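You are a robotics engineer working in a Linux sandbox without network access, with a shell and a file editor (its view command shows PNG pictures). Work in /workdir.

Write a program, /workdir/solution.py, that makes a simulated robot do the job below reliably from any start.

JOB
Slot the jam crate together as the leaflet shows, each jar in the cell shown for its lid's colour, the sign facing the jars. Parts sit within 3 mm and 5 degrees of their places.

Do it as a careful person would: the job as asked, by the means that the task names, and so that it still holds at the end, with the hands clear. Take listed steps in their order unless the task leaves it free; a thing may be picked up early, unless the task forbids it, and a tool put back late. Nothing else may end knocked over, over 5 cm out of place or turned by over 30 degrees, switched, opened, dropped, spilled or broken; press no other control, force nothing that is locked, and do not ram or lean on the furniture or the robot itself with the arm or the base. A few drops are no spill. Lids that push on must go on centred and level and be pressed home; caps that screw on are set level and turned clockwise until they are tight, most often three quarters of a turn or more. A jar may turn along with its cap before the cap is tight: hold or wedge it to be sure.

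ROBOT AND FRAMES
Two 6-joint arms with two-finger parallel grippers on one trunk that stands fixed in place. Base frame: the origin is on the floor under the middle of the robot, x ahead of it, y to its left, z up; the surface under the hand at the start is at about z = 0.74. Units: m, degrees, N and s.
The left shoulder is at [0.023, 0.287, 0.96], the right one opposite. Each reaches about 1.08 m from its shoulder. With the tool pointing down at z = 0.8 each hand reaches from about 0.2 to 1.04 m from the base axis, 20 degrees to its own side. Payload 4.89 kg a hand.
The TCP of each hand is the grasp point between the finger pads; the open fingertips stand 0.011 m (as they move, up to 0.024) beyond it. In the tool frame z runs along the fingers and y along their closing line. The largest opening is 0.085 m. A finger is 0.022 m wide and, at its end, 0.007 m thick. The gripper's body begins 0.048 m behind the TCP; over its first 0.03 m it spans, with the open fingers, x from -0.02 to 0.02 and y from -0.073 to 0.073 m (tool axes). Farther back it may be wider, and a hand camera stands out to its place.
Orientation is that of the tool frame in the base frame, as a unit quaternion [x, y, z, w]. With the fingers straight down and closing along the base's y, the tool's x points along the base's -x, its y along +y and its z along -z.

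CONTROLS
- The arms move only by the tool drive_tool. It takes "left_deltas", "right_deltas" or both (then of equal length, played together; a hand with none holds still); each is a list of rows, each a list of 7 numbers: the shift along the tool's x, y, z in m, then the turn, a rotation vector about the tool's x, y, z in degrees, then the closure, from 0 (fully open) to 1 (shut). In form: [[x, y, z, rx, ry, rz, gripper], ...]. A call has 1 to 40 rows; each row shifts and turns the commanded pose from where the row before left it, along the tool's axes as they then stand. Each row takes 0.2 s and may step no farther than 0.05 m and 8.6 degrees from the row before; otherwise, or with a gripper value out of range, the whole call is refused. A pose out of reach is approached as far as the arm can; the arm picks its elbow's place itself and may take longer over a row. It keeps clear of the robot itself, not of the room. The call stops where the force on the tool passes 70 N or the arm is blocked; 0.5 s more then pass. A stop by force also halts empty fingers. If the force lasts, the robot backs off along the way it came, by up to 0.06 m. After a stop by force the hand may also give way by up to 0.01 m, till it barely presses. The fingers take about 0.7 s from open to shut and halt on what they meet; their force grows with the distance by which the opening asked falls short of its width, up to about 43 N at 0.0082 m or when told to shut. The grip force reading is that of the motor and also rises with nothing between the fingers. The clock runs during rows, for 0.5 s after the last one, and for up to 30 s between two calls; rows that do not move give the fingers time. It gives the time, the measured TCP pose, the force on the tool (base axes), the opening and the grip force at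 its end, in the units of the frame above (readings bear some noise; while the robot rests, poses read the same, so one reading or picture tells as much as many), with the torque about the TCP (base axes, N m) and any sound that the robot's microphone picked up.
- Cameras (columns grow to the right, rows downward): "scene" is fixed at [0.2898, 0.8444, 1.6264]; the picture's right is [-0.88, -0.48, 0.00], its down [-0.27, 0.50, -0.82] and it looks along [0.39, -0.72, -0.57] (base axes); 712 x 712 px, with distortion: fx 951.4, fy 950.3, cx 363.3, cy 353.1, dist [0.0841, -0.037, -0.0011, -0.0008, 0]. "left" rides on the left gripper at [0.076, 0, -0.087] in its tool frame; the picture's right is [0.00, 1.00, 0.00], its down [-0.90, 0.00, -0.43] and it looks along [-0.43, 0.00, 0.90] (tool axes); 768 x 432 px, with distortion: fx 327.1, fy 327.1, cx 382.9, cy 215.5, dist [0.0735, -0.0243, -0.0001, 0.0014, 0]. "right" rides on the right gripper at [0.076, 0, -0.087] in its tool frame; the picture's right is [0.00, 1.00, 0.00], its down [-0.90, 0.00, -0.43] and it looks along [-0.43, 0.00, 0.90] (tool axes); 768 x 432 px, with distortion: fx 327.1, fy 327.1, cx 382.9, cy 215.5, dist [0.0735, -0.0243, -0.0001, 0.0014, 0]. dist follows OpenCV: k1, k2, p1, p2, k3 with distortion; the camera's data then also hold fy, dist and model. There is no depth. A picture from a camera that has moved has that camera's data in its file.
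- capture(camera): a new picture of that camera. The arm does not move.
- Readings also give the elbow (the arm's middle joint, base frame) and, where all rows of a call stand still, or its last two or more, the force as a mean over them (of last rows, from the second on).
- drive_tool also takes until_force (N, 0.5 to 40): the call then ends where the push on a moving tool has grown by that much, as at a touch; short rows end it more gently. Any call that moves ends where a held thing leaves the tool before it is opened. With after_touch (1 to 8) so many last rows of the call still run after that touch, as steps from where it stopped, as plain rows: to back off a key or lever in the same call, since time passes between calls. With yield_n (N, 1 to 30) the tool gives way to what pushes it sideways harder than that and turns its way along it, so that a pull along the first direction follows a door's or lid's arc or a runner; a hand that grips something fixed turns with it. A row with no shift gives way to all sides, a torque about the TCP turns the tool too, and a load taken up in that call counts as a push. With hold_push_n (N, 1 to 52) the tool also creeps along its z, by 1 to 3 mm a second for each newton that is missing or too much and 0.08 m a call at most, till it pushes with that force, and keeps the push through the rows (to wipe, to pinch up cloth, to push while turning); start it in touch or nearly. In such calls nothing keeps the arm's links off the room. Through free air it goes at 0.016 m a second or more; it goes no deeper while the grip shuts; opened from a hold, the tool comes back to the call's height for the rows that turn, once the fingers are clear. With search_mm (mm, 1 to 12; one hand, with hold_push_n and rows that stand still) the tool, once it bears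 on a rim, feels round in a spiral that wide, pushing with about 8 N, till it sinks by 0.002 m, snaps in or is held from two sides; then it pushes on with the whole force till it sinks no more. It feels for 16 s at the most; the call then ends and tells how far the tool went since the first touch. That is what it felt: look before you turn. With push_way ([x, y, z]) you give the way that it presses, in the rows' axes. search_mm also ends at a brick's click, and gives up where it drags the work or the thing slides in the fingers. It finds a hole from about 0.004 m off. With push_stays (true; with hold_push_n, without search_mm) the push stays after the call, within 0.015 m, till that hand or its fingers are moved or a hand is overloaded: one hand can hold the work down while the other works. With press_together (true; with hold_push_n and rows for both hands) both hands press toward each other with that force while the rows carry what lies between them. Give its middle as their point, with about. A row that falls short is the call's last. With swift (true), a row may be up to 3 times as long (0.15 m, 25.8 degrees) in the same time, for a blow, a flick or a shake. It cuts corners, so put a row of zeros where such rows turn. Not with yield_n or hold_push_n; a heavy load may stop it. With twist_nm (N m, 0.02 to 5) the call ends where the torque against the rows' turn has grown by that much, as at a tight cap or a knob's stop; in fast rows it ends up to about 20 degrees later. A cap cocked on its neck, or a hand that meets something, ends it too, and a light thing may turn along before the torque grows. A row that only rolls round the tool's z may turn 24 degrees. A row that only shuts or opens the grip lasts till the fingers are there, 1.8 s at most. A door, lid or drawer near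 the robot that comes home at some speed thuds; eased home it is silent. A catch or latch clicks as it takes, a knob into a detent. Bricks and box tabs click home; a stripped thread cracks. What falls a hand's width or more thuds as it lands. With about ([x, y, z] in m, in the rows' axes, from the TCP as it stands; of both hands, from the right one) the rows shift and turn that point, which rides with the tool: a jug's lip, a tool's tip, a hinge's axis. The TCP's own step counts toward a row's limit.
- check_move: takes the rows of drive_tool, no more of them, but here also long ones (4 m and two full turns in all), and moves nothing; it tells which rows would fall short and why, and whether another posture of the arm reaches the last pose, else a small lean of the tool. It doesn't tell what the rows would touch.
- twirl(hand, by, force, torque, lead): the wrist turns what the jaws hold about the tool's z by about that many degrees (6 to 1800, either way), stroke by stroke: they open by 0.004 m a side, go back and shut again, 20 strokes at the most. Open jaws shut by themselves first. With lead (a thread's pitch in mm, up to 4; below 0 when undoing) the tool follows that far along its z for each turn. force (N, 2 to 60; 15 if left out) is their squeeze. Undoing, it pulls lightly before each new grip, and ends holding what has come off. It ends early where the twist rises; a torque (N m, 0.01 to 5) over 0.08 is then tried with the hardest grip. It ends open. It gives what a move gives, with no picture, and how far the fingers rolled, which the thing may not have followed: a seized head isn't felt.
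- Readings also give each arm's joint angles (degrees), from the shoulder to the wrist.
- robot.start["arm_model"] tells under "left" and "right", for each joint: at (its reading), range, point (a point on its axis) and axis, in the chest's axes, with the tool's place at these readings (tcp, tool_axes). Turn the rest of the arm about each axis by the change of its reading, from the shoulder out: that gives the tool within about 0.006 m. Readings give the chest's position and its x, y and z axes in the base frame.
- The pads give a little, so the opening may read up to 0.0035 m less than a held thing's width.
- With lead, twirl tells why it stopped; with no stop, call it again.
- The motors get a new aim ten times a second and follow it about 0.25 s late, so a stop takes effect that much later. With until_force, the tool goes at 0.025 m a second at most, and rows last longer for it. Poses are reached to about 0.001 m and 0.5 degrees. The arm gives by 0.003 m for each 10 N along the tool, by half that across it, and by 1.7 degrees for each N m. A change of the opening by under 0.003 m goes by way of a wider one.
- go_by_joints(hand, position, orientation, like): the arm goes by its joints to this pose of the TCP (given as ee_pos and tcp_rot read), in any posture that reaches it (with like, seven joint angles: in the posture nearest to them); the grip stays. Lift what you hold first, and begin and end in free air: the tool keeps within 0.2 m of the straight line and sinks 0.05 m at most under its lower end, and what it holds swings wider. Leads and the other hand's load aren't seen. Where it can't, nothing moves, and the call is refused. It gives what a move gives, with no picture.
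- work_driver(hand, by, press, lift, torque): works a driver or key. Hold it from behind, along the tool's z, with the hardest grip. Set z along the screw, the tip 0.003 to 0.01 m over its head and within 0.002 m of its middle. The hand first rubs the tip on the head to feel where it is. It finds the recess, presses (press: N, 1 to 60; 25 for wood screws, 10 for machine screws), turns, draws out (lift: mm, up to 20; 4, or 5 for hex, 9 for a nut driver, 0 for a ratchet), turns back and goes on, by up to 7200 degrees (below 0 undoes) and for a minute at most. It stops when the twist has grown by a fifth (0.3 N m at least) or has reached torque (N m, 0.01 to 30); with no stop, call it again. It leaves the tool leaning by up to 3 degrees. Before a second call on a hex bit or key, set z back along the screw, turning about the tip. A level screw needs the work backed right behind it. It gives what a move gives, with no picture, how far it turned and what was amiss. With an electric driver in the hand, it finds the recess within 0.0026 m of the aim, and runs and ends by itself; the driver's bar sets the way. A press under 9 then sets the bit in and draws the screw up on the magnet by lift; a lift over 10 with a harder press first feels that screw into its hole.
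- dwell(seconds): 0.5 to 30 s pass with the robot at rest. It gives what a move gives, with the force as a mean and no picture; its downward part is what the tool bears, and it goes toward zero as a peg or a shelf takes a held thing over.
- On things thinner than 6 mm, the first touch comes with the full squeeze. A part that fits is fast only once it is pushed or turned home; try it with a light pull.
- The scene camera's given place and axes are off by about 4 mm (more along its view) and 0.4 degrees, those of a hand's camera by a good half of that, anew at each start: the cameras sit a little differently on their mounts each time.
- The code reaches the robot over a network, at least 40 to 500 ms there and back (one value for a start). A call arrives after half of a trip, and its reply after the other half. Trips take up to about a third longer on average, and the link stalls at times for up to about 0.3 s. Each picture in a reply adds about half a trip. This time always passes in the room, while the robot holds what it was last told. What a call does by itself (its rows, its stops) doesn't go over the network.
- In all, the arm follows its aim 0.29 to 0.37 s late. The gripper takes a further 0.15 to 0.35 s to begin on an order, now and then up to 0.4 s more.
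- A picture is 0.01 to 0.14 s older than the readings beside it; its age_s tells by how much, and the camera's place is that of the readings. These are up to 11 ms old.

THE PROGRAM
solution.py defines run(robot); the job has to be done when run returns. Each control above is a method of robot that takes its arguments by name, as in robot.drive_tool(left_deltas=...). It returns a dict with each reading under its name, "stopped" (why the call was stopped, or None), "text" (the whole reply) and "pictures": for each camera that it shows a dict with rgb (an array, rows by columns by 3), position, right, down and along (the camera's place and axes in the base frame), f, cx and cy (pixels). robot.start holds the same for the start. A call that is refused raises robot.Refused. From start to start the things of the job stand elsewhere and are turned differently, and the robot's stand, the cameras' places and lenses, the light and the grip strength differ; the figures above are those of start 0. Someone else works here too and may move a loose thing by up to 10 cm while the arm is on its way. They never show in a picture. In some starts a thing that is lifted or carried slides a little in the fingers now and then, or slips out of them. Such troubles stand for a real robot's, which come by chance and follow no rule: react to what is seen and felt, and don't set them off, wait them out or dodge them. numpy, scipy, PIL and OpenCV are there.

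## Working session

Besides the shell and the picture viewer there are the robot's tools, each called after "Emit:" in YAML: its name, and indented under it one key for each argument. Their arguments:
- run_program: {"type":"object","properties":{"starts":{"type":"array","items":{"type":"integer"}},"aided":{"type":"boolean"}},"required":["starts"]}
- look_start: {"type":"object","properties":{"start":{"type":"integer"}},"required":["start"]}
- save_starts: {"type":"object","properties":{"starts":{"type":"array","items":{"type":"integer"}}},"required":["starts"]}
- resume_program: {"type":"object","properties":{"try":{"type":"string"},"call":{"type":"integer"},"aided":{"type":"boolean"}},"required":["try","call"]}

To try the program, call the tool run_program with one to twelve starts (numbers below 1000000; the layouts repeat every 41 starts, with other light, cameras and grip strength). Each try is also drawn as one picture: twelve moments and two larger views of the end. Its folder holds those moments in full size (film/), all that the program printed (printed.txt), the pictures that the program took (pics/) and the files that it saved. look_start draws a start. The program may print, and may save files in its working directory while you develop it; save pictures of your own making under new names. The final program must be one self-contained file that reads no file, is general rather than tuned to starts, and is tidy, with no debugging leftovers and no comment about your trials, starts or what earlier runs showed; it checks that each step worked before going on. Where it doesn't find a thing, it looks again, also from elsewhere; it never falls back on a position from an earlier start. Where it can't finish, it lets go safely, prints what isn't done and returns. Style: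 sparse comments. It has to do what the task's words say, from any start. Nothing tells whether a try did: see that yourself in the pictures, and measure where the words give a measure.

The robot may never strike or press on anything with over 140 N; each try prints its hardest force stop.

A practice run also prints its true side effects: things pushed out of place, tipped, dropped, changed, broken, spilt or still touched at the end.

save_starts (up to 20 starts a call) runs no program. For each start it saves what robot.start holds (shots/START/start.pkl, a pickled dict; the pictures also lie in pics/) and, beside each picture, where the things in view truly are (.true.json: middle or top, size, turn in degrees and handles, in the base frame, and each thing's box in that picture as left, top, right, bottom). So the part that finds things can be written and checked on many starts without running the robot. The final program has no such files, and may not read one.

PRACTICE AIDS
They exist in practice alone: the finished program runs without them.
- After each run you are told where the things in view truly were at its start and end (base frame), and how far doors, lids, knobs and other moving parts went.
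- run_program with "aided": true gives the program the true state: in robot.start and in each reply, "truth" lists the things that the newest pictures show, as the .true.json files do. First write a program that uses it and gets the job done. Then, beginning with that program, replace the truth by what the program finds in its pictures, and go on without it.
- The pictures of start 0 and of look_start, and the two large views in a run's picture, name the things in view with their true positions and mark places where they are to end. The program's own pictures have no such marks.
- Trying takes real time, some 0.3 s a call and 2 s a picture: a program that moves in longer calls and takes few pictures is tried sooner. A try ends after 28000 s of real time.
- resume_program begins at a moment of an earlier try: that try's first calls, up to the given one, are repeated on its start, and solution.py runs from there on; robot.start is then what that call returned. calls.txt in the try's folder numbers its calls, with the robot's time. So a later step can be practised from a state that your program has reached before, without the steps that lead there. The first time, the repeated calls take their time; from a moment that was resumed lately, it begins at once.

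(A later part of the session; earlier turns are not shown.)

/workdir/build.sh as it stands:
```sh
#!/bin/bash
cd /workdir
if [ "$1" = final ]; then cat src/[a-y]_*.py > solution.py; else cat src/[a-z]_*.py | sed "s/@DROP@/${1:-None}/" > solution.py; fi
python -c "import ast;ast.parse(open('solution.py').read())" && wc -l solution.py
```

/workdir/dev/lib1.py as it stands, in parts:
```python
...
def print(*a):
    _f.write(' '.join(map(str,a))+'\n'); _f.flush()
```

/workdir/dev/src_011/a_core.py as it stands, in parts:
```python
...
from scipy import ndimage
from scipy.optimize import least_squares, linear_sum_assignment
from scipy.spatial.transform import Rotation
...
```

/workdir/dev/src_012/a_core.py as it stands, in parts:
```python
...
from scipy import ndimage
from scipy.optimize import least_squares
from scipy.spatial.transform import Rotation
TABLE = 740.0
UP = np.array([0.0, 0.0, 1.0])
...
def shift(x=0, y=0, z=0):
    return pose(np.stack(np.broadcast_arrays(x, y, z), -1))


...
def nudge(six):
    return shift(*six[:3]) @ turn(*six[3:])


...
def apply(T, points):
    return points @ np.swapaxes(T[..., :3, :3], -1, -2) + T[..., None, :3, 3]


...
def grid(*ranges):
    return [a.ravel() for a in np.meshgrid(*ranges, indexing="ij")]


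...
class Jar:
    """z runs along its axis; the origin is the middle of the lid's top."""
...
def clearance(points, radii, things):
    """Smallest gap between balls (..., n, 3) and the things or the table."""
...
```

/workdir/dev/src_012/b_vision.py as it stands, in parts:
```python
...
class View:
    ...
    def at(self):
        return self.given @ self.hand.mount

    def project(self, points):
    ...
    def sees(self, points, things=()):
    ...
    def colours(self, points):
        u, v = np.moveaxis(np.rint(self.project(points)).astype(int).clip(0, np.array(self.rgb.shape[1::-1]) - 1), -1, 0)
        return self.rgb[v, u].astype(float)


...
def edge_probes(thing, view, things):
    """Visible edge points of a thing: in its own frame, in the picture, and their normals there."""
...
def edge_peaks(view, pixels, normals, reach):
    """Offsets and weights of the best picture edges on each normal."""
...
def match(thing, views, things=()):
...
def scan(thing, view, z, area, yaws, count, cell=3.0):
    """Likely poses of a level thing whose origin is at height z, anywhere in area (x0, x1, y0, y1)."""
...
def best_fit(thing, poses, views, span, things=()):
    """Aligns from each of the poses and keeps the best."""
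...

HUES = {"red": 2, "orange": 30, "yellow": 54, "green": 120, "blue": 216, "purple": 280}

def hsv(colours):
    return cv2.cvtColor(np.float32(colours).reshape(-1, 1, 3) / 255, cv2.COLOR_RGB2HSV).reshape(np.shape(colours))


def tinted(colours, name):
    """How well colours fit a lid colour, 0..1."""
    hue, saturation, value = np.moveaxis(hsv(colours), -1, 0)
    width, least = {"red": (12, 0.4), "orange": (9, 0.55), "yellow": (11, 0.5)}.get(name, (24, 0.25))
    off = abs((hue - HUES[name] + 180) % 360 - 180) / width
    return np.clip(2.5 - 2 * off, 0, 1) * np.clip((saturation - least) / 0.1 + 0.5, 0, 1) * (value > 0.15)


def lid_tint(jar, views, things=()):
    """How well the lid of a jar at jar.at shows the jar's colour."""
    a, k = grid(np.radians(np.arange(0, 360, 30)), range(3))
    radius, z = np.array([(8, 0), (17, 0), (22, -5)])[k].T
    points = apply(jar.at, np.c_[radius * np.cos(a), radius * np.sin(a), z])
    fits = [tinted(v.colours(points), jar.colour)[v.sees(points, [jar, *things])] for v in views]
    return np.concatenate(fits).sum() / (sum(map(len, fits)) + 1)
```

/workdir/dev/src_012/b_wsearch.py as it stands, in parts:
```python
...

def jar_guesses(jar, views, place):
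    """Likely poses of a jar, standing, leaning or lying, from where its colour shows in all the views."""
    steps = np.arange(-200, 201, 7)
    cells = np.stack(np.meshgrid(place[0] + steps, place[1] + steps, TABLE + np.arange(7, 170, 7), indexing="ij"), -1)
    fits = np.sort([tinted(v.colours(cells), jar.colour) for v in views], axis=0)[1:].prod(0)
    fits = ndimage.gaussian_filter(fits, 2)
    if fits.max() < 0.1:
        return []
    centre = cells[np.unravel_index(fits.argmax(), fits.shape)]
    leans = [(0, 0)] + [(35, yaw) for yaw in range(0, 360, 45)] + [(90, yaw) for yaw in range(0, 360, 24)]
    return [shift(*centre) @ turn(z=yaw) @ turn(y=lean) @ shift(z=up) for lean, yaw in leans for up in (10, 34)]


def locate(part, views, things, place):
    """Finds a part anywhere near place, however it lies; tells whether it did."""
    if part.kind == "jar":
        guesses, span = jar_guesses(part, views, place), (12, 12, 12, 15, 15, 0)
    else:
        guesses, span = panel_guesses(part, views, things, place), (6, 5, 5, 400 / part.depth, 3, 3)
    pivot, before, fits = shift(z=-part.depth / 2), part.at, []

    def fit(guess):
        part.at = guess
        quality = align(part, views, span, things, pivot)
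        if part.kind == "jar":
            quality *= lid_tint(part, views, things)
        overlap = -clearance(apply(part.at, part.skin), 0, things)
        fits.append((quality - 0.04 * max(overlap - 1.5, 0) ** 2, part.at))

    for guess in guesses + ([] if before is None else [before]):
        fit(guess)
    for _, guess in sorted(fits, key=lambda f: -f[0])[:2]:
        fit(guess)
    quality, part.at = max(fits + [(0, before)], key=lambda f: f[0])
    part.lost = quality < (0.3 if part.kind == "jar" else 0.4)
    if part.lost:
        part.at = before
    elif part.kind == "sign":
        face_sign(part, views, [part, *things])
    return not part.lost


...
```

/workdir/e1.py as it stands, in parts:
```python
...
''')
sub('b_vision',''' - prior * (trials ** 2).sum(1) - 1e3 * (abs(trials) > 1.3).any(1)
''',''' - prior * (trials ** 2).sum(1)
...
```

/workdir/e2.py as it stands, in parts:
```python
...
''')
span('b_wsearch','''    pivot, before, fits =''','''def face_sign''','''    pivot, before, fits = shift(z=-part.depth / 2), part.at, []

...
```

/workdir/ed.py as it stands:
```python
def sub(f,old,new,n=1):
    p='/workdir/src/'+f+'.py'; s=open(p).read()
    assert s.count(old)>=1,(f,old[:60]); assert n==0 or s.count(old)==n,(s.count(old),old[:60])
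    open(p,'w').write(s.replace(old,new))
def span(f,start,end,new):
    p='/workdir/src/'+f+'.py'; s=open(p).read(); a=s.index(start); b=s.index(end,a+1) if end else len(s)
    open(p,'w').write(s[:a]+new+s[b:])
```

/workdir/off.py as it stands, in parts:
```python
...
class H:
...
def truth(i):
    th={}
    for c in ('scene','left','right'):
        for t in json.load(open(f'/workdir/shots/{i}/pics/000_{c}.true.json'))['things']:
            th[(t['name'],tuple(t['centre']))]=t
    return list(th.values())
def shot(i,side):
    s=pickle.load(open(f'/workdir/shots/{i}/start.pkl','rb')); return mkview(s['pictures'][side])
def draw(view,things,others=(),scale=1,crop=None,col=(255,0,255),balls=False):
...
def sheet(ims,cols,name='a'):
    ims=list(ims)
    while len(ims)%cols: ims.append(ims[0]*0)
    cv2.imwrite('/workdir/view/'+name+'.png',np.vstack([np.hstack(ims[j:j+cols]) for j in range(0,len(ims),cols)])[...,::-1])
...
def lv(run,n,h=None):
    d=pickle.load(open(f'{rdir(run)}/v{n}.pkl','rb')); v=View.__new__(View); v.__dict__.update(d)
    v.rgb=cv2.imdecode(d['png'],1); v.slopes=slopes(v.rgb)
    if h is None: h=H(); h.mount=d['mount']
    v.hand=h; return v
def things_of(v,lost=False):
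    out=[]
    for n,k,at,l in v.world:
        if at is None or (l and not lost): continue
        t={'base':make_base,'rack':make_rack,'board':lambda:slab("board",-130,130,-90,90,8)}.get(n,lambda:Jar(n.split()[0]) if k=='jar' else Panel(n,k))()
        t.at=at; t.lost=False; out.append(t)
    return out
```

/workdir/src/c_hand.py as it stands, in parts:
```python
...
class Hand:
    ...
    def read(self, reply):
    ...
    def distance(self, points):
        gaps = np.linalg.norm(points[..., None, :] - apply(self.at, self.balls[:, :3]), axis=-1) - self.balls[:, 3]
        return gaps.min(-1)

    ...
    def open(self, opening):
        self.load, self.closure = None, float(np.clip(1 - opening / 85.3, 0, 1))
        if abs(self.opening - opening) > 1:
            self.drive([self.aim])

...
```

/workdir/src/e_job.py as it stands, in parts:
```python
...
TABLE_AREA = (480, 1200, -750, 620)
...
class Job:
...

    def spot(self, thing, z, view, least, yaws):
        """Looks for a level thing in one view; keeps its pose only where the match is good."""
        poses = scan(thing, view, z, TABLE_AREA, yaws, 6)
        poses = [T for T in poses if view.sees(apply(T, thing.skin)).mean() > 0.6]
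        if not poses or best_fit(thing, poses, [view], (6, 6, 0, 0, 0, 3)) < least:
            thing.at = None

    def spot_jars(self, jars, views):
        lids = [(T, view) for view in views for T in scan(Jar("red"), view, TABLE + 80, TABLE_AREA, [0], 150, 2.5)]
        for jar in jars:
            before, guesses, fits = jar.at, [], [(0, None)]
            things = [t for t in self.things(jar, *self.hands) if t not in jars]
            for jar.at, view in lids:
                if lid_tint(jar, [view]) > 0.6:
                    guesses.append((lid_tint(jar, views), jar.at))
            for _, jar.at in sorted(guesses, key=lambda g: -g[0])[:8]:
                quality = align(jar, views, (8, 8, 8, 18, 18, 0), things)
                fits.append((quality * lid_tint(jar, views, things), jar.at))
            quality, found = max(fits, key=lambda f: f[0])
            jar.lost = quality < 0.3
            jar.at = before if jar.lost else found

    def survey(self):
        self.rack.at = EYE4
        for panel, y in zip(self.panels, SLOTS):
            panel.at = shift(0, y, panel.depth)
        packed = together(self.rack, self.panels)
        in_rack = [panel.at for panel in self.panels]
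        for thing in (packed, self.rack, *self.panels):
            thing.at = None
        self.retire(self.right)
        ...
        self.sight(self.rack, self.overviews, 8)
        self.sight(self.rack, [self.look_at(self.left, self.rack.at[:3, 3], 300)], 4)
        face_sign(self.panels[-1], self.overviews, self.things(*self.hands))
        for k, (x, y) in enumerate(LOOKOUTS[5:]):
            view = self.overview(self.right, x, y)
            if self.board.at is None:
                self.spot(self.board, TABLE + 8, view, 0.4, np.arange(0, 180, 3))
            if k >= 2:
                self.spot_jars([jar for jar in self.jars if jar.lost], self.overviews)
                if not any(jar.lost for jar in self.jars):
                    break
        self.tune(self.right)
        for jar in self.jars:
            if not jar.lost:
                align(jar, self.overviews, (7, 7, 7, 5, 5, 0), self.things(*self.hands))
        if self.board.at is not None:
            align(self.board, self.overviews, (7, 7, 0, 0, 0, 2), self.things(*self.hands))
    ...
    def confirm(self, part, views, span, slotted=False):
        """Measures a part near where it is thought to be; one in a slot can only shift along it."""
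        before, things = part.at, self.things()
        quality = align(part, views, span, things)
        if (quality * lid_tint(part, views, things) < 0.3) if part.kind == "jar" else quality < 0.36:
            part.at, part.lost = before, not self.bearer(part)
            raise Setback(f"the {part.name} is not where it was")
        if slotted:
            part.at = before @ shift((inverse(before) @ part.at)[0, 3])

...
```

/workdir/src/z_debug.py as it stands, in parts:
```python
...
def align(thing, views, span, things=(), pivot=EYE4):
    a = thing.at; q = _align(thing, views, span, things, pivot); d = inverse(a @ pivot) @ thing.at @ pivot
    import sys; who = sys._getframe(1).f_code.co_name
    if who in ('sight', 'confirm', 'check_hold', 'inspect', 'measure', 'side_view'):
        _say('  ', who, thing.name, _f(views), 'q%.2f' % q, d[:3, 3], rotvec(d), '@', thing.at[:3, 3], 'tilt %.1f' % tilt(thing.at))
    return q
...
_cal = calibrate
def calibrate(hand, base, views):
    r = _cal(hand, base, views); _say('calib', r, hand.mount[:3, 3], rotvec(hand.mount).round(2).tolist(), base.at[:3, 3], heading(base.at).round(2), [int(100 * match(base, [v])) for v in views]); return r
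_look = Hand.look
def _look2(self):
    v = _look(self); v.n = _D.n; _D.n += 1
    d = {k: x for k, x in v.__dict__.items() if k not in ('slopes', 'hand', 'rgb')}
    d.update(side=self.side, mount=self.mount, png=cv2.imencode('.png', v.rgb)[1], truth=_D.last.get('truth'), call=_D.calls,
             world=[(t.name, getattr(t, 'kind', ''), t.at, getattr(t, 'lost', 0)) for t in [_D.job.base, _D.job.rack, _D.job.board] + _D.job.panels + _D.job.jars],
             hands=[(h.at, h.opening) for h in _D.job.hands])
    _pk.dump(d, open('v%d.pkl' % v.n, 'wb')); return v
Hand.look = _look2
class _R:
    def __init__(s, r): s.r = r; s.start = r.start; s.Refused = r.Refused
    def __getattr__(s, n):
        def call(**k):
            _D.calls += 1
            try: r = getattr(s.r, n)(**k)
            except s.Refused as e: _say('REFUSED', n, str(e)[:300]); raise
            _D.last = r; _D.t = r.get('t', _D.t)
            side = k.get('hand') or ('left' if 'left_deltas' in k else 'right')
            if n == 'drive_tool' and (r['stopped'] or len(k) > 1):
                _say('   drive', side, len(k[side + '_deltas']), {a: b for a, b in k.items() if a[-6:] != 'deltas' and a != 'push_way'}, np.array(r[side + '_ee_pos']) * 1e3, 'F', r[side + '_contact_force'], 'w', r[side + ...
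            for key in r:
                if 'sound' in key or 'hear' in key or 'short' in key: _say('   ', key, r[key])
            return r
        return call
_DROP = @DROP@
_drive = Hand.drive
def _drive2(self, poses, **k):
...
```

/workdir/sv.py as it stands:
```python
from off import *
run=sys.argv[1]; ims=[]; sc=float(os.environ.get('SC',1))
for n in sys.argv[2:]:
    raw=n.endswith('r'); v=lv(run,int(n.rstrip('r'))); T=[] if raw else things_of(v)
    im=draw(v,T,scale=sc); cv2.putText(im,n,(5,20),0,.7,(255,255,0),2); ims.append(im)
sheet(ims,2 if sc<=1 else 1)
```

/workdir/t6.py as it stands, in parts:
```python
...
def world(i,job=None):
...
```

```bash
cd /workdir; cat > t16.py <<'E'
from off import *
ims=[]
for run,ns,col in (('013_start59',(104,106,107,108,109,110),'yellow'),('013_start70',(131,132,133,134,135,136),'orange'),('013_start51',(116,117,118,119,120,131),'purple'),('013_start63',(107,108,117,118,127,128),'orange')):
    for n in ns:
        v=lv(run,n); T=things_of(v,True); j=Jar(col)
        j.at=[t.at for t in T if t.name==j.name][0] if run!='013_start63' else shift(1026,-287,816)
        P=apply(j.at,np.array([[8,0,0],[-8,0,0],[0,15,0],[0,-15,0.]])); c=v.colours(P)
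        print(run,n,'%.2f'%lid_tint(j,[v]),np.median(c,0),hsv(np.median(c,0)))
        im=draw(v,[],crop=(j.at[:3,3],260,220)); cv2.putText(im,str(n),(5,20),0,.6,(255,255,255),2); ims.append(im)
sheet(ims,6)
E
python t16.py
```

```text
013_start59 104 0.92 [175.5 148.   38.5] [47.96  0.78  0.69]
013_start59 106 0.44 [255.  254.  126.5] [59.53  0.5   1.  ]
013_start59 107 0.17 [254.5 254.5 156. ] [60.    0.39  1.  ]
013_start59 108 0.84 [255.  241.5 100.5] [54.76  0.61  1.  ]
013_start59 109 0.15 [255.  254.5 143. ] [59.73  0.44  1.  ]
013_start59 110 0.13 [255. 255. 205.] [60.   0.2  1. ]
013_start70 131 0.61 [238.  162.  104.5] [25.84  0.56  0.93]
013_start70 132 0.34 [213.  171.  144.5] [23.21  0.32  0.84]
013_start70 133 0.97 [221.  148.   64.5] [32.01  0.71  0.87]
013_start70 134 0.93 [194.  125.   50.5] [31.15  0.74  0.76]
013_start70 135 0.97 [202. 135.  62.] [31.29  0.69  0.79]
013_start70 136 0.69 [225.5 160.   91. ] [30.78  0.6   0.88]
013_start51 116 0.04 [145.5  84.5 135.5] [309.84   0.42   0.57]
013_start51 117 0.04 [107.5  59.5 100. ] [309.38   0.45   0.42]
013_start51 118 0.03 [123.5  69.5 115. ] [309.44   0.44   0.48]
013_start51 119 0.03 [140.5  82.  130.5] [310.26   0.42   0.55]
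013_start51 120 0.03 [131.   72.  121.5] [309.66   0.45   0.51]
013_start51 131 0.78 [132.   90.5 147. ] [284.07   0.38   0.58]
013_start63 107 0.00 [37.5 40.  38.5] [144.     0.06   0.16]
013_start63 108 0.93 [183.5 117.   44.5] [31.29  0.76  0.72]
013_start63 117 0.00 [46.  46.5 41. ] [65.45  0.12  0.18]
013_start63 118 0.00 [203.5 117.   33. ] [29.56  0.84  0.8 ]
013_start63 127 0.00 [38.5 40.5 38. ] [108.     0.06   0.16]
013_start63 128 0.94 [177.  112.5  43.5] [31.01  0.75  0.69]
```

View /workdir/view/a.png

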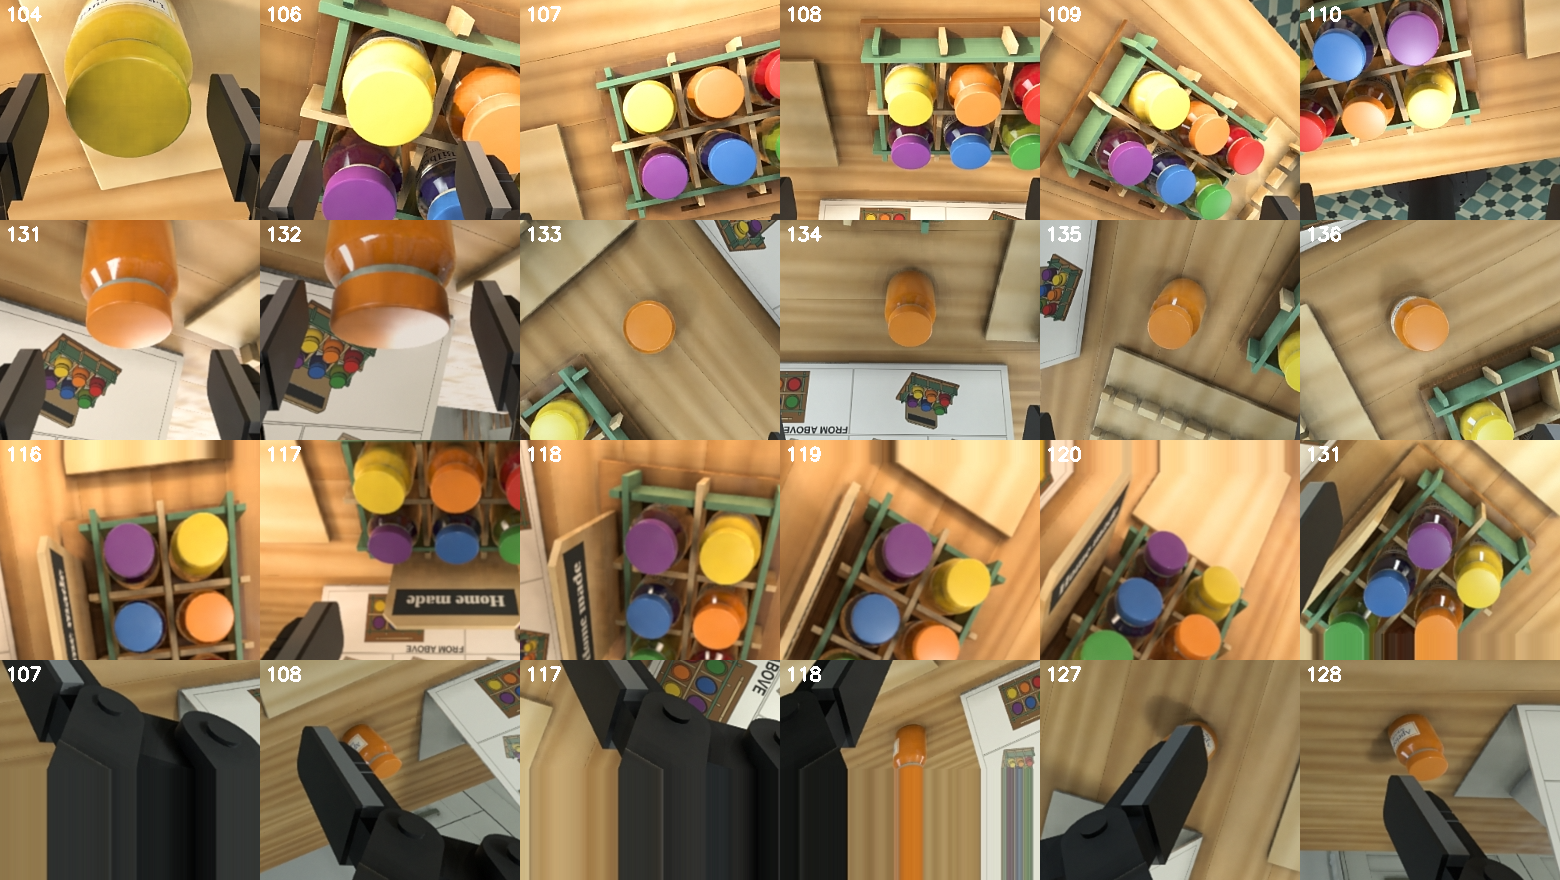

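```bash
cd /workdir; grep -h -B1 "jar is not where" runs/01[123]*/log.txt | grep confirm | cut -c1-90 | sort -k7 | awk '{print $4,$7}' | tr '\n' ';'; echo; grep -h "confirm .* jar" runs/01[123]*/log.txt | grep -o "q0\.[0-9]*" | sort | uniq -c | head -14 | tr '\n' ' '; cat > t17.py <<'E'
from off import *
COL=dict(str='red',apr='orange',lem='yellow',goo='green',bil='blue',dam='purple')
S={c:[] for c in HUES}
a,k=grid(np.radians(np.arange(0,360,30)),range(3)); r,z=np.array([(8,0),(17,0),(22,-5)])[k].T; PTS=np.c_[r*np.cos(a),r*np.sin(a),z]
def add(v,jars,tag):
    for j in jars:
        P=apply(j.at,PTS); s=v.sees(P,jars)
        if s.sum()>15:
            c=np.median(v.colours(P)[s],0); h=hsv(c); S[j.colour].append(((h[0]-HUES[j.colour]+180)%360-180+HUES[j.colour],h[1],h[2],c[1]/255,tag))
for i in range(41):
    jars=[Jar(COL[t['name'][:3]],shift(*np.array(t['centre'])*1000+[0,0,38])) for t in truth(i) if t['name'].endswith('jar')]
    for side in('left','right'): add(shot(i,side),jars,f's{i}{side[0]}')
for d in sorted(glob.glob('runs/01[13]*')):
    for n in range(10,min(125,len(glob.glob(d+'/v*.pkl'))),3):
        v=lv(d[5:],n); add(v,[t for t in things_of(v) if isinstance(t,Jar)],f'{d[5:]}:{n}')
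for c,L in S.items():
    A=np.array([l[:4] for l in L]); print(c,len(L),'hue',np.percentile(A[:,0],[0,1,5,50,95,99,100]).round(),'sat',np.percentile(A[:,1],[1,5,50,95]),'val',np.percentile(A[:,2],[1,50,95]))
    L.sort(); print('    ',[(round(l[0]),l[4]) for l in L[:4]+L[-4:]])
E
python t17.py
```

```text
purple q0.07;orange q0.09;purple q0.09;yellow q0.49;orange q0.56;orange q0.56;orange q0.56;orange q0.57;orange q0.58;orange q0.58;orange q0.58;orange q0.58;orange q0.58;orange q0.58;orange q0.58;orange q0.58;orange q0.59;orange q0.59;yellow q0.63;
      1 q0.07       2 q0.09       1 q0.48       1 q0.49       4 q0.56       2 q0.57       9 q0.58       5 q0.59       5 q0.60       5 q0.61       7 q0.62      13 q0.63      14 q0.64      17 q0.65 red 116 hue [-3. -0.  1.  3.  5.  7.  9.] sat [0.46 0.55 0.69 0.75] val [0.41 0.69 0.94]
     [(-3, '013_start70:28'), (-1, '011_start6:19'), (0, 's38r'), (0, '013_start53:112'), (5, '013_start63:109'), (6, 's34l'), (7, 's37r'), (9, '013_start51:76')]
orange 132 hue [ 0.  3. 25. 30. 34. 60. 80.] sat [0.02 0.06 0.72 0.79] val [0.16 0.8  1.  ]
     [(0, '013_start70:88'), (0, '013_start70:64'), (9, '011_start0:106'), (11, '011_start6:22'), (60, '013_start70:76'), (60, '013_start53:106'), (60, '013_start70:52'), (80, '011_start3:19')]
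yellow 91 hue [40. 44. 46. 53. 59. 61. 61.] sat [0.13 0.43 0.71 0.76] val [0.46 0.76 0.97]
     [(40, '013_start67:106'), (44, '013_start51:118'), (45, '013_start51:124'), (45, '013_start51:121'), (60, '013_start59:106'), (60, '011_start7:106'), (61, '011_start7:100'), (61, 's28r')]
green 109 hue [ 41.  46. 106. 119. 126. 128. 133.] sat [0.32 0.39 0.49 0.53] val [0.38 0.56 0.74]
     [(41, '011_start0:106'), (44, '013_start53:106'), (66, 's23r'), (86, '013_start51:76'), (127, '011_start7:88'), (128, '013_start53:103'), (128, '011_start7:106'), (133, 's28r')]
blue 146 hue [ 39. 115. 212. 216. 218. 219. 221.] sat [0.18 0.42 0.61 0.68] val [0.33 0.62 0.78]
     [(39, '013_start67:106'), (55, '011_start0:106'), (189, 's3r'), (200, '013_start53:106'), (218, '013_start53:85'), (219, 's29r'), (219, 's1r'), (221, '013_start67:73')]
purple 149 hue [195. 238. 269. 281. 311. 414. 450.] sat [0.07 0.23 0.45 0.51] val [0.15 0.53 0.69]
     [(195, '011_start0:76'), (216, '011_start0:58'), (262, '013_start53:73'), (264, '013_start80:109'), (405, '011_start0:64'), (408, '013_start67:106'), (420, '013_start70:82'), (450, '013_start70:70')]
```

```bash
cd /workdir; cat > e3.py <<'E'
from ed import *
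v='b_vision'; w='b_wsearch'; j='e_job'
span(v,'HUES = {','def hsv','''HUES = {"red": (-25, 15), "orange": (15, 39), "yellow": (39, 80), "green": (80, 170), "blue": (170, 245),
        "purple": (245, 335)}


''')
span(v,'def tinted',None,'''def tinted(colours, name, saturated=0.2):
    """How well colours fit a lid colour, 0..1."""
    hue, saturation, value = np.moveaxis(hsv(colours), -1, 0)
    low, high = HUES[name]
    inside = (high - low) / 2 - abs((hue - (low + high) / 2 + 180) % 360 - 180)
    return np.clip(0.5 + inside / 14, 0, 1) * np.clip((saturation - saturated) / 0.1 + 0.5, 0, 1) * (value > 0.15)


def lid_tint(jar, views, things=()):
    """The share of each lid colour on the lid of a jar; glare counts for little."""
    a, k = grid(np.radians(np.arange(0, 360, 30)), range(3))
    radius, z = np.array([(8, 0), (17, 0), (22, -5)])[k].T
    points = apply(jar.at, np.c_[radius * np.cos(a), radius * np.sin(a), z])
    colours = np.vstack([np.zeros((1, 3))] + [v.colours(points)[v.sees(points, [jar, *things])] for v in views])
    weights = np.where((colours > 250).sum(1) > 1, 0.2, 1)
    fits = np.array([tinted(colours, name) @ weights for name in HUES])
    return dict(zip(HUES, fits / (fits.sum() + 1)))
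''')
span(v,'def calibrate','HUES = ','''def calibrate(hand, base, views):
    """Finds how the camera sits on its mount from several views of the base."""
    mount, first = np.zeros(6), base.at
    for span in ((8, 8, 13, 0, 0, 2), None, None):
        sightings, start = [], base.at
        for view in views:
            if span:
                base.at = first
                if align(base, [view], span) < 0.4:
                    continue
            points, pixels, normals = edge_probes(base, view, [])
            if len(points):
                offsets, weights = edge_peaks(view, pixels, normals, 2)
                good = (weights[:, 0] > 0.6) & (abs(points[:, 0]) < 110) & (abs(points[:, 1] - 10) < 92)
                sightings.append((view, points[good], (pixels + offsets[:, :1] * normals)[good], normals[good]))

        def misses(x):
            hand.mount, base.at = nudge(x[:6]), start @ nudge([x[6], x[7], 0, 0, 0, x[8]])
            return np.concatenate([((v.project(apply(base.at, p)) - seen) * n).sum(1) for v, p, seen, n in sightings]
                                  + [x[:3] / 8, x[3:6]])

        fit = least_squares(misses, np.r_[mount, 0, 0, 0], loss="soft_l1" if span else "cauchy", f_scale=0.3)
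        mount = fit.x[:6]
        misses(fit.x)
    return sum(match(base, [view]) > 0.5 for view in views) > 3


''')
sub(w,'''    fits = np.sort([tinted(v.colours(cells), jar.colour) for v in views], axis=0)[1:].prod(0)''',
'''    saturated = {"red": 0.4, "orange": 0.6, "yellow": 0.52}.get(jar.colour, 0.25)
    fits = np.sort([tinted(v.colours(cells), jar.colour, saturated) for v in views], axis=0)[1:].prod(0)''')
sub(w,'''def jar_guesses(''','''def standing_jars(views, things):
    """The jars that stand in the views, other than those among things."""
    fits, found = [], []
    for view in views:
        for guess in scan(Jar(""), view, TABLE + 80, TABLE_AREA, [0], 20, 2.5):
            known = things + [jar for quality, jar in fits if quality > 0.55]
            if all(t.distance(guess[None, :3, 3] - 10 * UP) > 0 for t in known):
                jar = Jar("", guess)
                if align(jar, [view], (6, 6, 6, 18, 18, 0), things) > 0.3:
                    fits.append((align(jar, views, (8, 8, 8, 12, 12, 0), things), jar))
    for quality, jar in sorted(fits, key=lambda f: -f[0]):
        if quality > 0.36 and clearance(apply(jar.at, jar.skin), 0, found) > -12:
            found.append(jar)
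    return found


def jar_guesses(''')
sub(w,'''        guesses, span = jar_guesses(part, views, place), (12, 12, 12, 15, 15, 0)''','''        guesses = jar_guesses(part, views, place) + [jar.at for jar in standing_jars(views, things)]
        span = (12, 12, 12, 15, 15, 0)''')
sub(w,'''            quality *= lid_tint(part, views, things)''','''            quality *= min(1, 2 * lid_tint(part, views, things)[part.colour])''')
sub(w,'''quality < (0.3 if part.kind == "jar" else 0.4)''','''quality < 0.4''')
span(j,'    def spot(self','    def survey','''    def spot(self, thing, z, view, least, yaws):
        """Looks for a level thing in one view; keeps its pose only where the match is good."""
        poses = scan(thing, view, z, TABLE_AREA, yaws, 6)
        poses = [T for T in poses if view.sees(apply(T, thing.skin)).mean() > 0.6]
        if not poses or best_fit(thing, poses, [view], (6, 6, 7, 0, 0, 3)) < least:
            thing.at = None
        else:
            thing.at[2, 3] = z

    def spot_jars(self):
        """Finds the jars in the overviews by their shape and shares the lid colours out among them."""
        things = self.things(*self.jars, *self.hands)
        found = standing_jars(self.overviews, things)
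        tints = [list(lid_tint(jar, self.overviews, things + found).values()) for jar in found]
        tints = np.reshape(tints, (-1, len(HUES)))
        for jar in self.jars:
            jar.at, jar.lost = None, True
        for i, k in zip(*linear_sum_assignment(tints, maximize=True)):
            if tints[i, k] > (0.15 if len(found) == len(HUES) else 0.5):
                self.jars[k].at, self.jars[k].lost = found[i].at, False

''')
sub(j,'''                self.spot_jars([jar for jar in self.jars if jar.lost], self.overviews)''','''                self.spot_jars()''')
sub(j,'''        if (quality * lid_tint(part, views, things) < 0.3) if part.kind == "jar" else quality < 0.36:''','''        if quality < (0.3 if part.kind == "jar" else 0.36):''')
sub(j,'''        before, things = part.at, self.things()
        quality = align(part, views, span, things)
        if quality <''','''        before = part.at
        if align(part, views, span, self.things()) <''')
sub('a_core','import least_squares','import least_squares, linear_sum_assignment')
E
python e3.py; ./build.sh; cat > t18.py <<'E'
exec(open('/workdir/t6.py').read().split("if __name__")[0])
import off
for d in sorted(glob.glob('runs/01[13]*')):
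    run=d[5:]; i=int(run.split('start')[1])%41
    J,r=world(i); true={j.colour:j.at for j in J.jars}
    V=[lv(run,n) for n in range(min(22,len(glob.glob(d+'/v*.pkl'))))]
    L=[v for v in V if v.side=='left']; hl=H(); hl.mount=L[-1].mount if len(V)<15 else [v for v in L if v.n<12][-1].mount
    O=[v for v in V if abs(v.hands[v.side=='right'][0][2,3]-1130)<4 and v.hands[v.side=='right'][0][2,2]<-0.999]
    for v in O:
        if v.side=='left': v.hand=hl
    nl=sum(v.side=='left' for v in O)
    if len(O)<nl+3: continue
    for k in range(nl+3,len(O)+1):
        J.overviews=O[:k]; t=time.time(); J.spot_jars()
        if not any(j.lost for j in J.jars): break
    th=J.things(*J.hands)
    print(run,k,len(O),'%.1fs'%(time.time()-t),*['%s:'%j.colour[0]+('LOST' if j.lost else '%.0f q%.2f t%.2f'%(np.linalg.norm((j.at-true[j.colour])[:3,3]) if true[j.colour] is not None else -1,match(j,O[:k],th),lid_tint(j,O[:k],th)[j.colour])) for j in J.jars],sep=' | ')
E
python t18.py
```

```text
1790 solution.py
011_start0 | 5 | 5 | 7.2s | r:4 q0.64 t0.96 | o:LOST | y:2 q0.67 t0.99 | g:2 q0.65 t0.97 | b:3 q0.67 t0.99 | p:3 q0.68 t0.96
011_start13 | 5 | 7 | 8.1s | r:2 q0.51 t0.96 | o:2 q0.56 t0.95 | y:9 q0.52 t0.98 | g:5 q0.50 t0.96 | b:9 q0.54 t0.98 | p:4 q0.52 t0.98
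011_start2 | 5 | 5 | 9.1s | r:LOST | o:2 q0.62 t0.99 | y:LOST | g:355 q0.39 t0.86 | b:2 q0.69 t0.99 | p:2 q0.68 t0.98
011_start3 | 5 | 5 | 9.3s | r:11 q0.55 t0.90 | o:581 q0.53 t0.81 | y:5 q0.61 t0.96 | g:4 q0.54 t0.95 | b:5 q0.67 t0.99 | p:LOST
011_start6 | 5 | 5 | 7.8s | r:2 q0.65 t0.98 | o:2 q0.66 t0.99 | y:2 q0.61 t0.99 | g:LOST | b:2 q0.69 t0.99 | p:5 q0.64 t0.97
011_start7 | 5 | 5 | 8.7s | r:LOST | o:5 q0.60 t0.91 | y:LOST | g:-1 q0.62 t0.97 | b:5 q0.60 t0.99 | p:6 q0.62 t0.98
011_start8 | 5 | 5 | 7.6s | r:3 q0.59 t0.97 | o:1 q0.62 t0.99 | y:10 q0.57 t0.99 | g:LOST | b:5 q0.61 t0.95 | p:2 q0.63 t0.97
011_start9 | 5 | 5 | 8.2s | r:2 q0.57 t0.94 | o:2 q0.54 t0.99 | y:9 q0.58 t0.97 | g:2 q0.62 t0.93 | b:1 q0.60 t0.97 | p:LOST
013_start51 | 5 | 8 | 7.7s | r:6 q0.54 t0.89 | o:9 q0.60 t0.97 | y:9 q0.70 t0.98 | g:7 q0.53 t0.87 | b:3 q0.57 t0.96 | p:10 q0.46 t0.91
013_start53 | 5 | 5 | 6.9s | r:LOST | o:9 q0.66 t0.99 | y:5 q0.66 t0.97 | g:440 q0.54 t0.61 | b:5 q0.63 t0.98 | p:7 q0.56 t0.99
013_start59 | 5 | 5 | 6.4s | r:2 q0.67 t0.95 | o:858 q0.36 t0.87 | y:LOST | g:2 q0.62 t0.88 | b:1 q0.67 t0.98 | p:2 q0.65 t0.95
013_start63 | 5 | 8 | 8.0s | r:4 q0.60 t0.96 | o:901 q0.48 t0.69 | y:2 q0.60 t0.99 | g:4 q0.58 t0.98 | b:12 q0.62 t0.99 | p:3 q0.64 t0.96
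013_start67 | 5 | 5 | 7.7s | r:9 q0.53 t0.95 | o:788 q0.50 t0.83 | y:5 q0.68 t0.99 | g:LOST | b:5 q0.56 t0.98 | p:9 q0.63 t0.95
013_start70 | 5 | 5 | 8.7s | r:2 q0.58 t0.97 | o:1 q0.56 t0.98 | y:4 q0.61 t0.98 | g:4 q0.55 t0.96 | b:12 q0.61 t0.99 | p:3 q0.54 t0.96
013_start80 | 5 | 5 | 7.2s | r:LOST | o:2 q0.68 t0.99 | y:11 q0.69 t0.99 | g:4 q0.67 t0.97 | b:2 q0.70 t0.99 | p:2 q0.69 t0.98
```

```bash
cd /workdir; cat > e3.py <<'E'
from ed import *
v='b_vision'; w='b_wsearch'; j='e_job'
span(w,'def standing_jars','def jar_guesses','''def standing_jars(views, things):
    """The jars that stand in the views, other than those among things."""
    fits, found = [], []
    for view in views:
        turns = dict.fromkeys(HUES, 4)
        for guess in scan(Jar(""), view, TABLE + 80, TABLE_AREA, [0], 150, 2.5):
            jar = Jar("", guess)
            tint = lid_tint(jar, [view])
            colour = max(tint, key=tint.get)
            known = things + [jar for quality, jar in fits if quality > 0.55]
            if tint[colour] > 0.5 and turns[colour] and all(t.distance(guess[None, :3, 3] - 10 * UP) > 0 for t in known):
                turns[colour] -= 1
                if align(jar, [view], (6, 6, 6, 18, 18, 0), things) > 0.3:
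                    quality = align(jar, views, (8, 8, 8, 12, 12, 0), things)
                    fits.append((quality * max(lid_tint(jar, views, things).values()), jar))
    for quality, jar in sorted(fits, key=lambda f: -f[0]):
        if quality > 0.3 and clearance(apply(jar.at, jar.skin), 0, found) > -12:
            found.append(jar)
    return found


''')
sub(v,'''    weights = np.where((colours > 250).sum(1) > 1, 0.2, 1)
    fits = np.array([tinted(colours, name) @ weights for name in HUES])
    return dict(zip(HUES, fits / (fits.sum() + 1)))''','''    weights = np.where((colours > 250).sum(1) > 1, 0.2, 1)
    return {name: tinted(colours, name, 0.25) @ weights / weights.sum() for name in HUES}''')
sub(v,'name, saturated=0.2)','name, saturated)')
E
python e3.py; python t18.py
```

```text
011_start0 | 5 | 5 | 4.8s | r:4 q0.64 t0.92 | o:-1 q0.63 t0.99 | y:2 q0.67 t0.99 | g:2 q0.65 t0.97 | b:3 q0.67 t0.96 | p:3 q0.68 t0.94
011_start13 | 5 | 7 | 7.9s | r:2 q0.51 t0.96 | o:2 q0.56 t0.95 | y:9 q0.52 t0.96 | g:5 q0.50 t0.95 | b:9 q0.54 t0.95 | p:4 q0.51 t0.89
011_start2 | 5 | 5 | 4.8s | r:2 q0.65 t0.96 | o:2 q0.62 t0.99 | y:2 q0.63 t0.99 | g:2 q0.61 t0.97 | b:2 q0.69 t0.97 | p:2 q0.68 t0.94
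011_start3 | 5 | 5 | 6.0s | r:10 q0.52 t0.82 | o:3 q0.57 t0.99 | y:5 q0.61 t0.96 | g:4 q0.55 t0.95 | b:5 q0.67 t0.98 | p:4 q0.57 t0.90
011_start6 | 5 | 5 | 4.8s | r:2 q0.65 t0.98 | o:2 q0.66 t0.99 | y:2 q0.61 t0.99 | g:10 q0.62 t0.92 | b:2 q0.69 t0.97 | p:5 q0.63 t0.95
011_start7 | 5 | 5 | 6.0s | r:5 q0.44 t0.94 | o:5 q0.60 t0.91 | y:5 q0.59 t0.99 | g:-1 q0.62 t0.97 | b:5 q0.60 t0.94 | p:6 q0.62 t0.95
011_start8 | 5 | 5 | 4.6s | r:3 q0.59 t0.97 | o:1 q0.62 t0.99 | y:10 q0.57 t0.99 | g:6 q0.55 t0.95 | b:5 q0.61 t0.94 | p:2 q0.63 t0.94
011_start9 | 5 | 5 | 5.6s | r:2 q0.57 t0.95 | o:2 q0.54 t0.99 | y:9 q0.58 t0.97 | g:2 q0.62 t0.93 | b:1 q0.60 t0.95 | p:3 q0.62 t0.92
013_start51 | 5 | 8 | 6.6s | r:6 q0.54 t0.89 | o:9 q0.60 t0.97 | y:9 q0.70 t0.98 | g:7 q0.53 t0.87 | b:7 q0.53 t0.83 | p:10 q0.45 t0.90
013_start53 | 5 | 5 | 6.7s | r:9 q0.60 t0.97 | o:9 q0.66 t0.99 | y:5 q0.66 t0.97 | g:5 q0.64 t0.96 | b:5 q0.63 t0.92 | p:7 q0.56 t0.94
013_start59 | 5 | 5 | 5.6s | r:2 q0.67 t0.95 | o:1 q0.61 t0.99 | y:2 q0.60 t0.98 | g:2 q0.63 t0.89 | b:1 q0.67 t0.91 | p:2 q0.65 t0.95
013_start63 | 8 | 8 | 5.9s | r:4 q0.62 t0.96 | o:LOST | y:2 q0.60 t0.99 | g:3 q0.57 t0.97 | b:12 q0.64 t0.96 | p:4 q0.64 t0.95
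013_start67 | 5 | 5 | 6.3s | r:9 q0.53 t0.95 | o:6 q0.53 t0.99 | y:5 q0.68 t0.99 | g:7 q0.56 t0.96 | b:5 q0.56 t0.96 | p:9 q0.63 t0.90
013_start70 | 5 | 5 | 7.1s | r:1 q0.53 t0.98 | o:1 q0.56 t0.98 | y:4 q0.61 t0.98 | g:5 q0.54 t0.88 | b:12 q0.61 t0.94 | p:3 q0.55 t0.92
013_start80 | 5 | 5 | 5.1s | r:2 q0.62 t0.95 | o:2 q0.68 t0.99 | y:11 q0.69 t0.99 | g:4 q0.67 t0.97 | b:2 q0.70 t0.98 | p:2 q0.69 t0.95
```

```bash
cd /workdir; python sv.py 013_start63 1r 8r 9r 10r 11r 12r 13r
```

```text
(no output)
```

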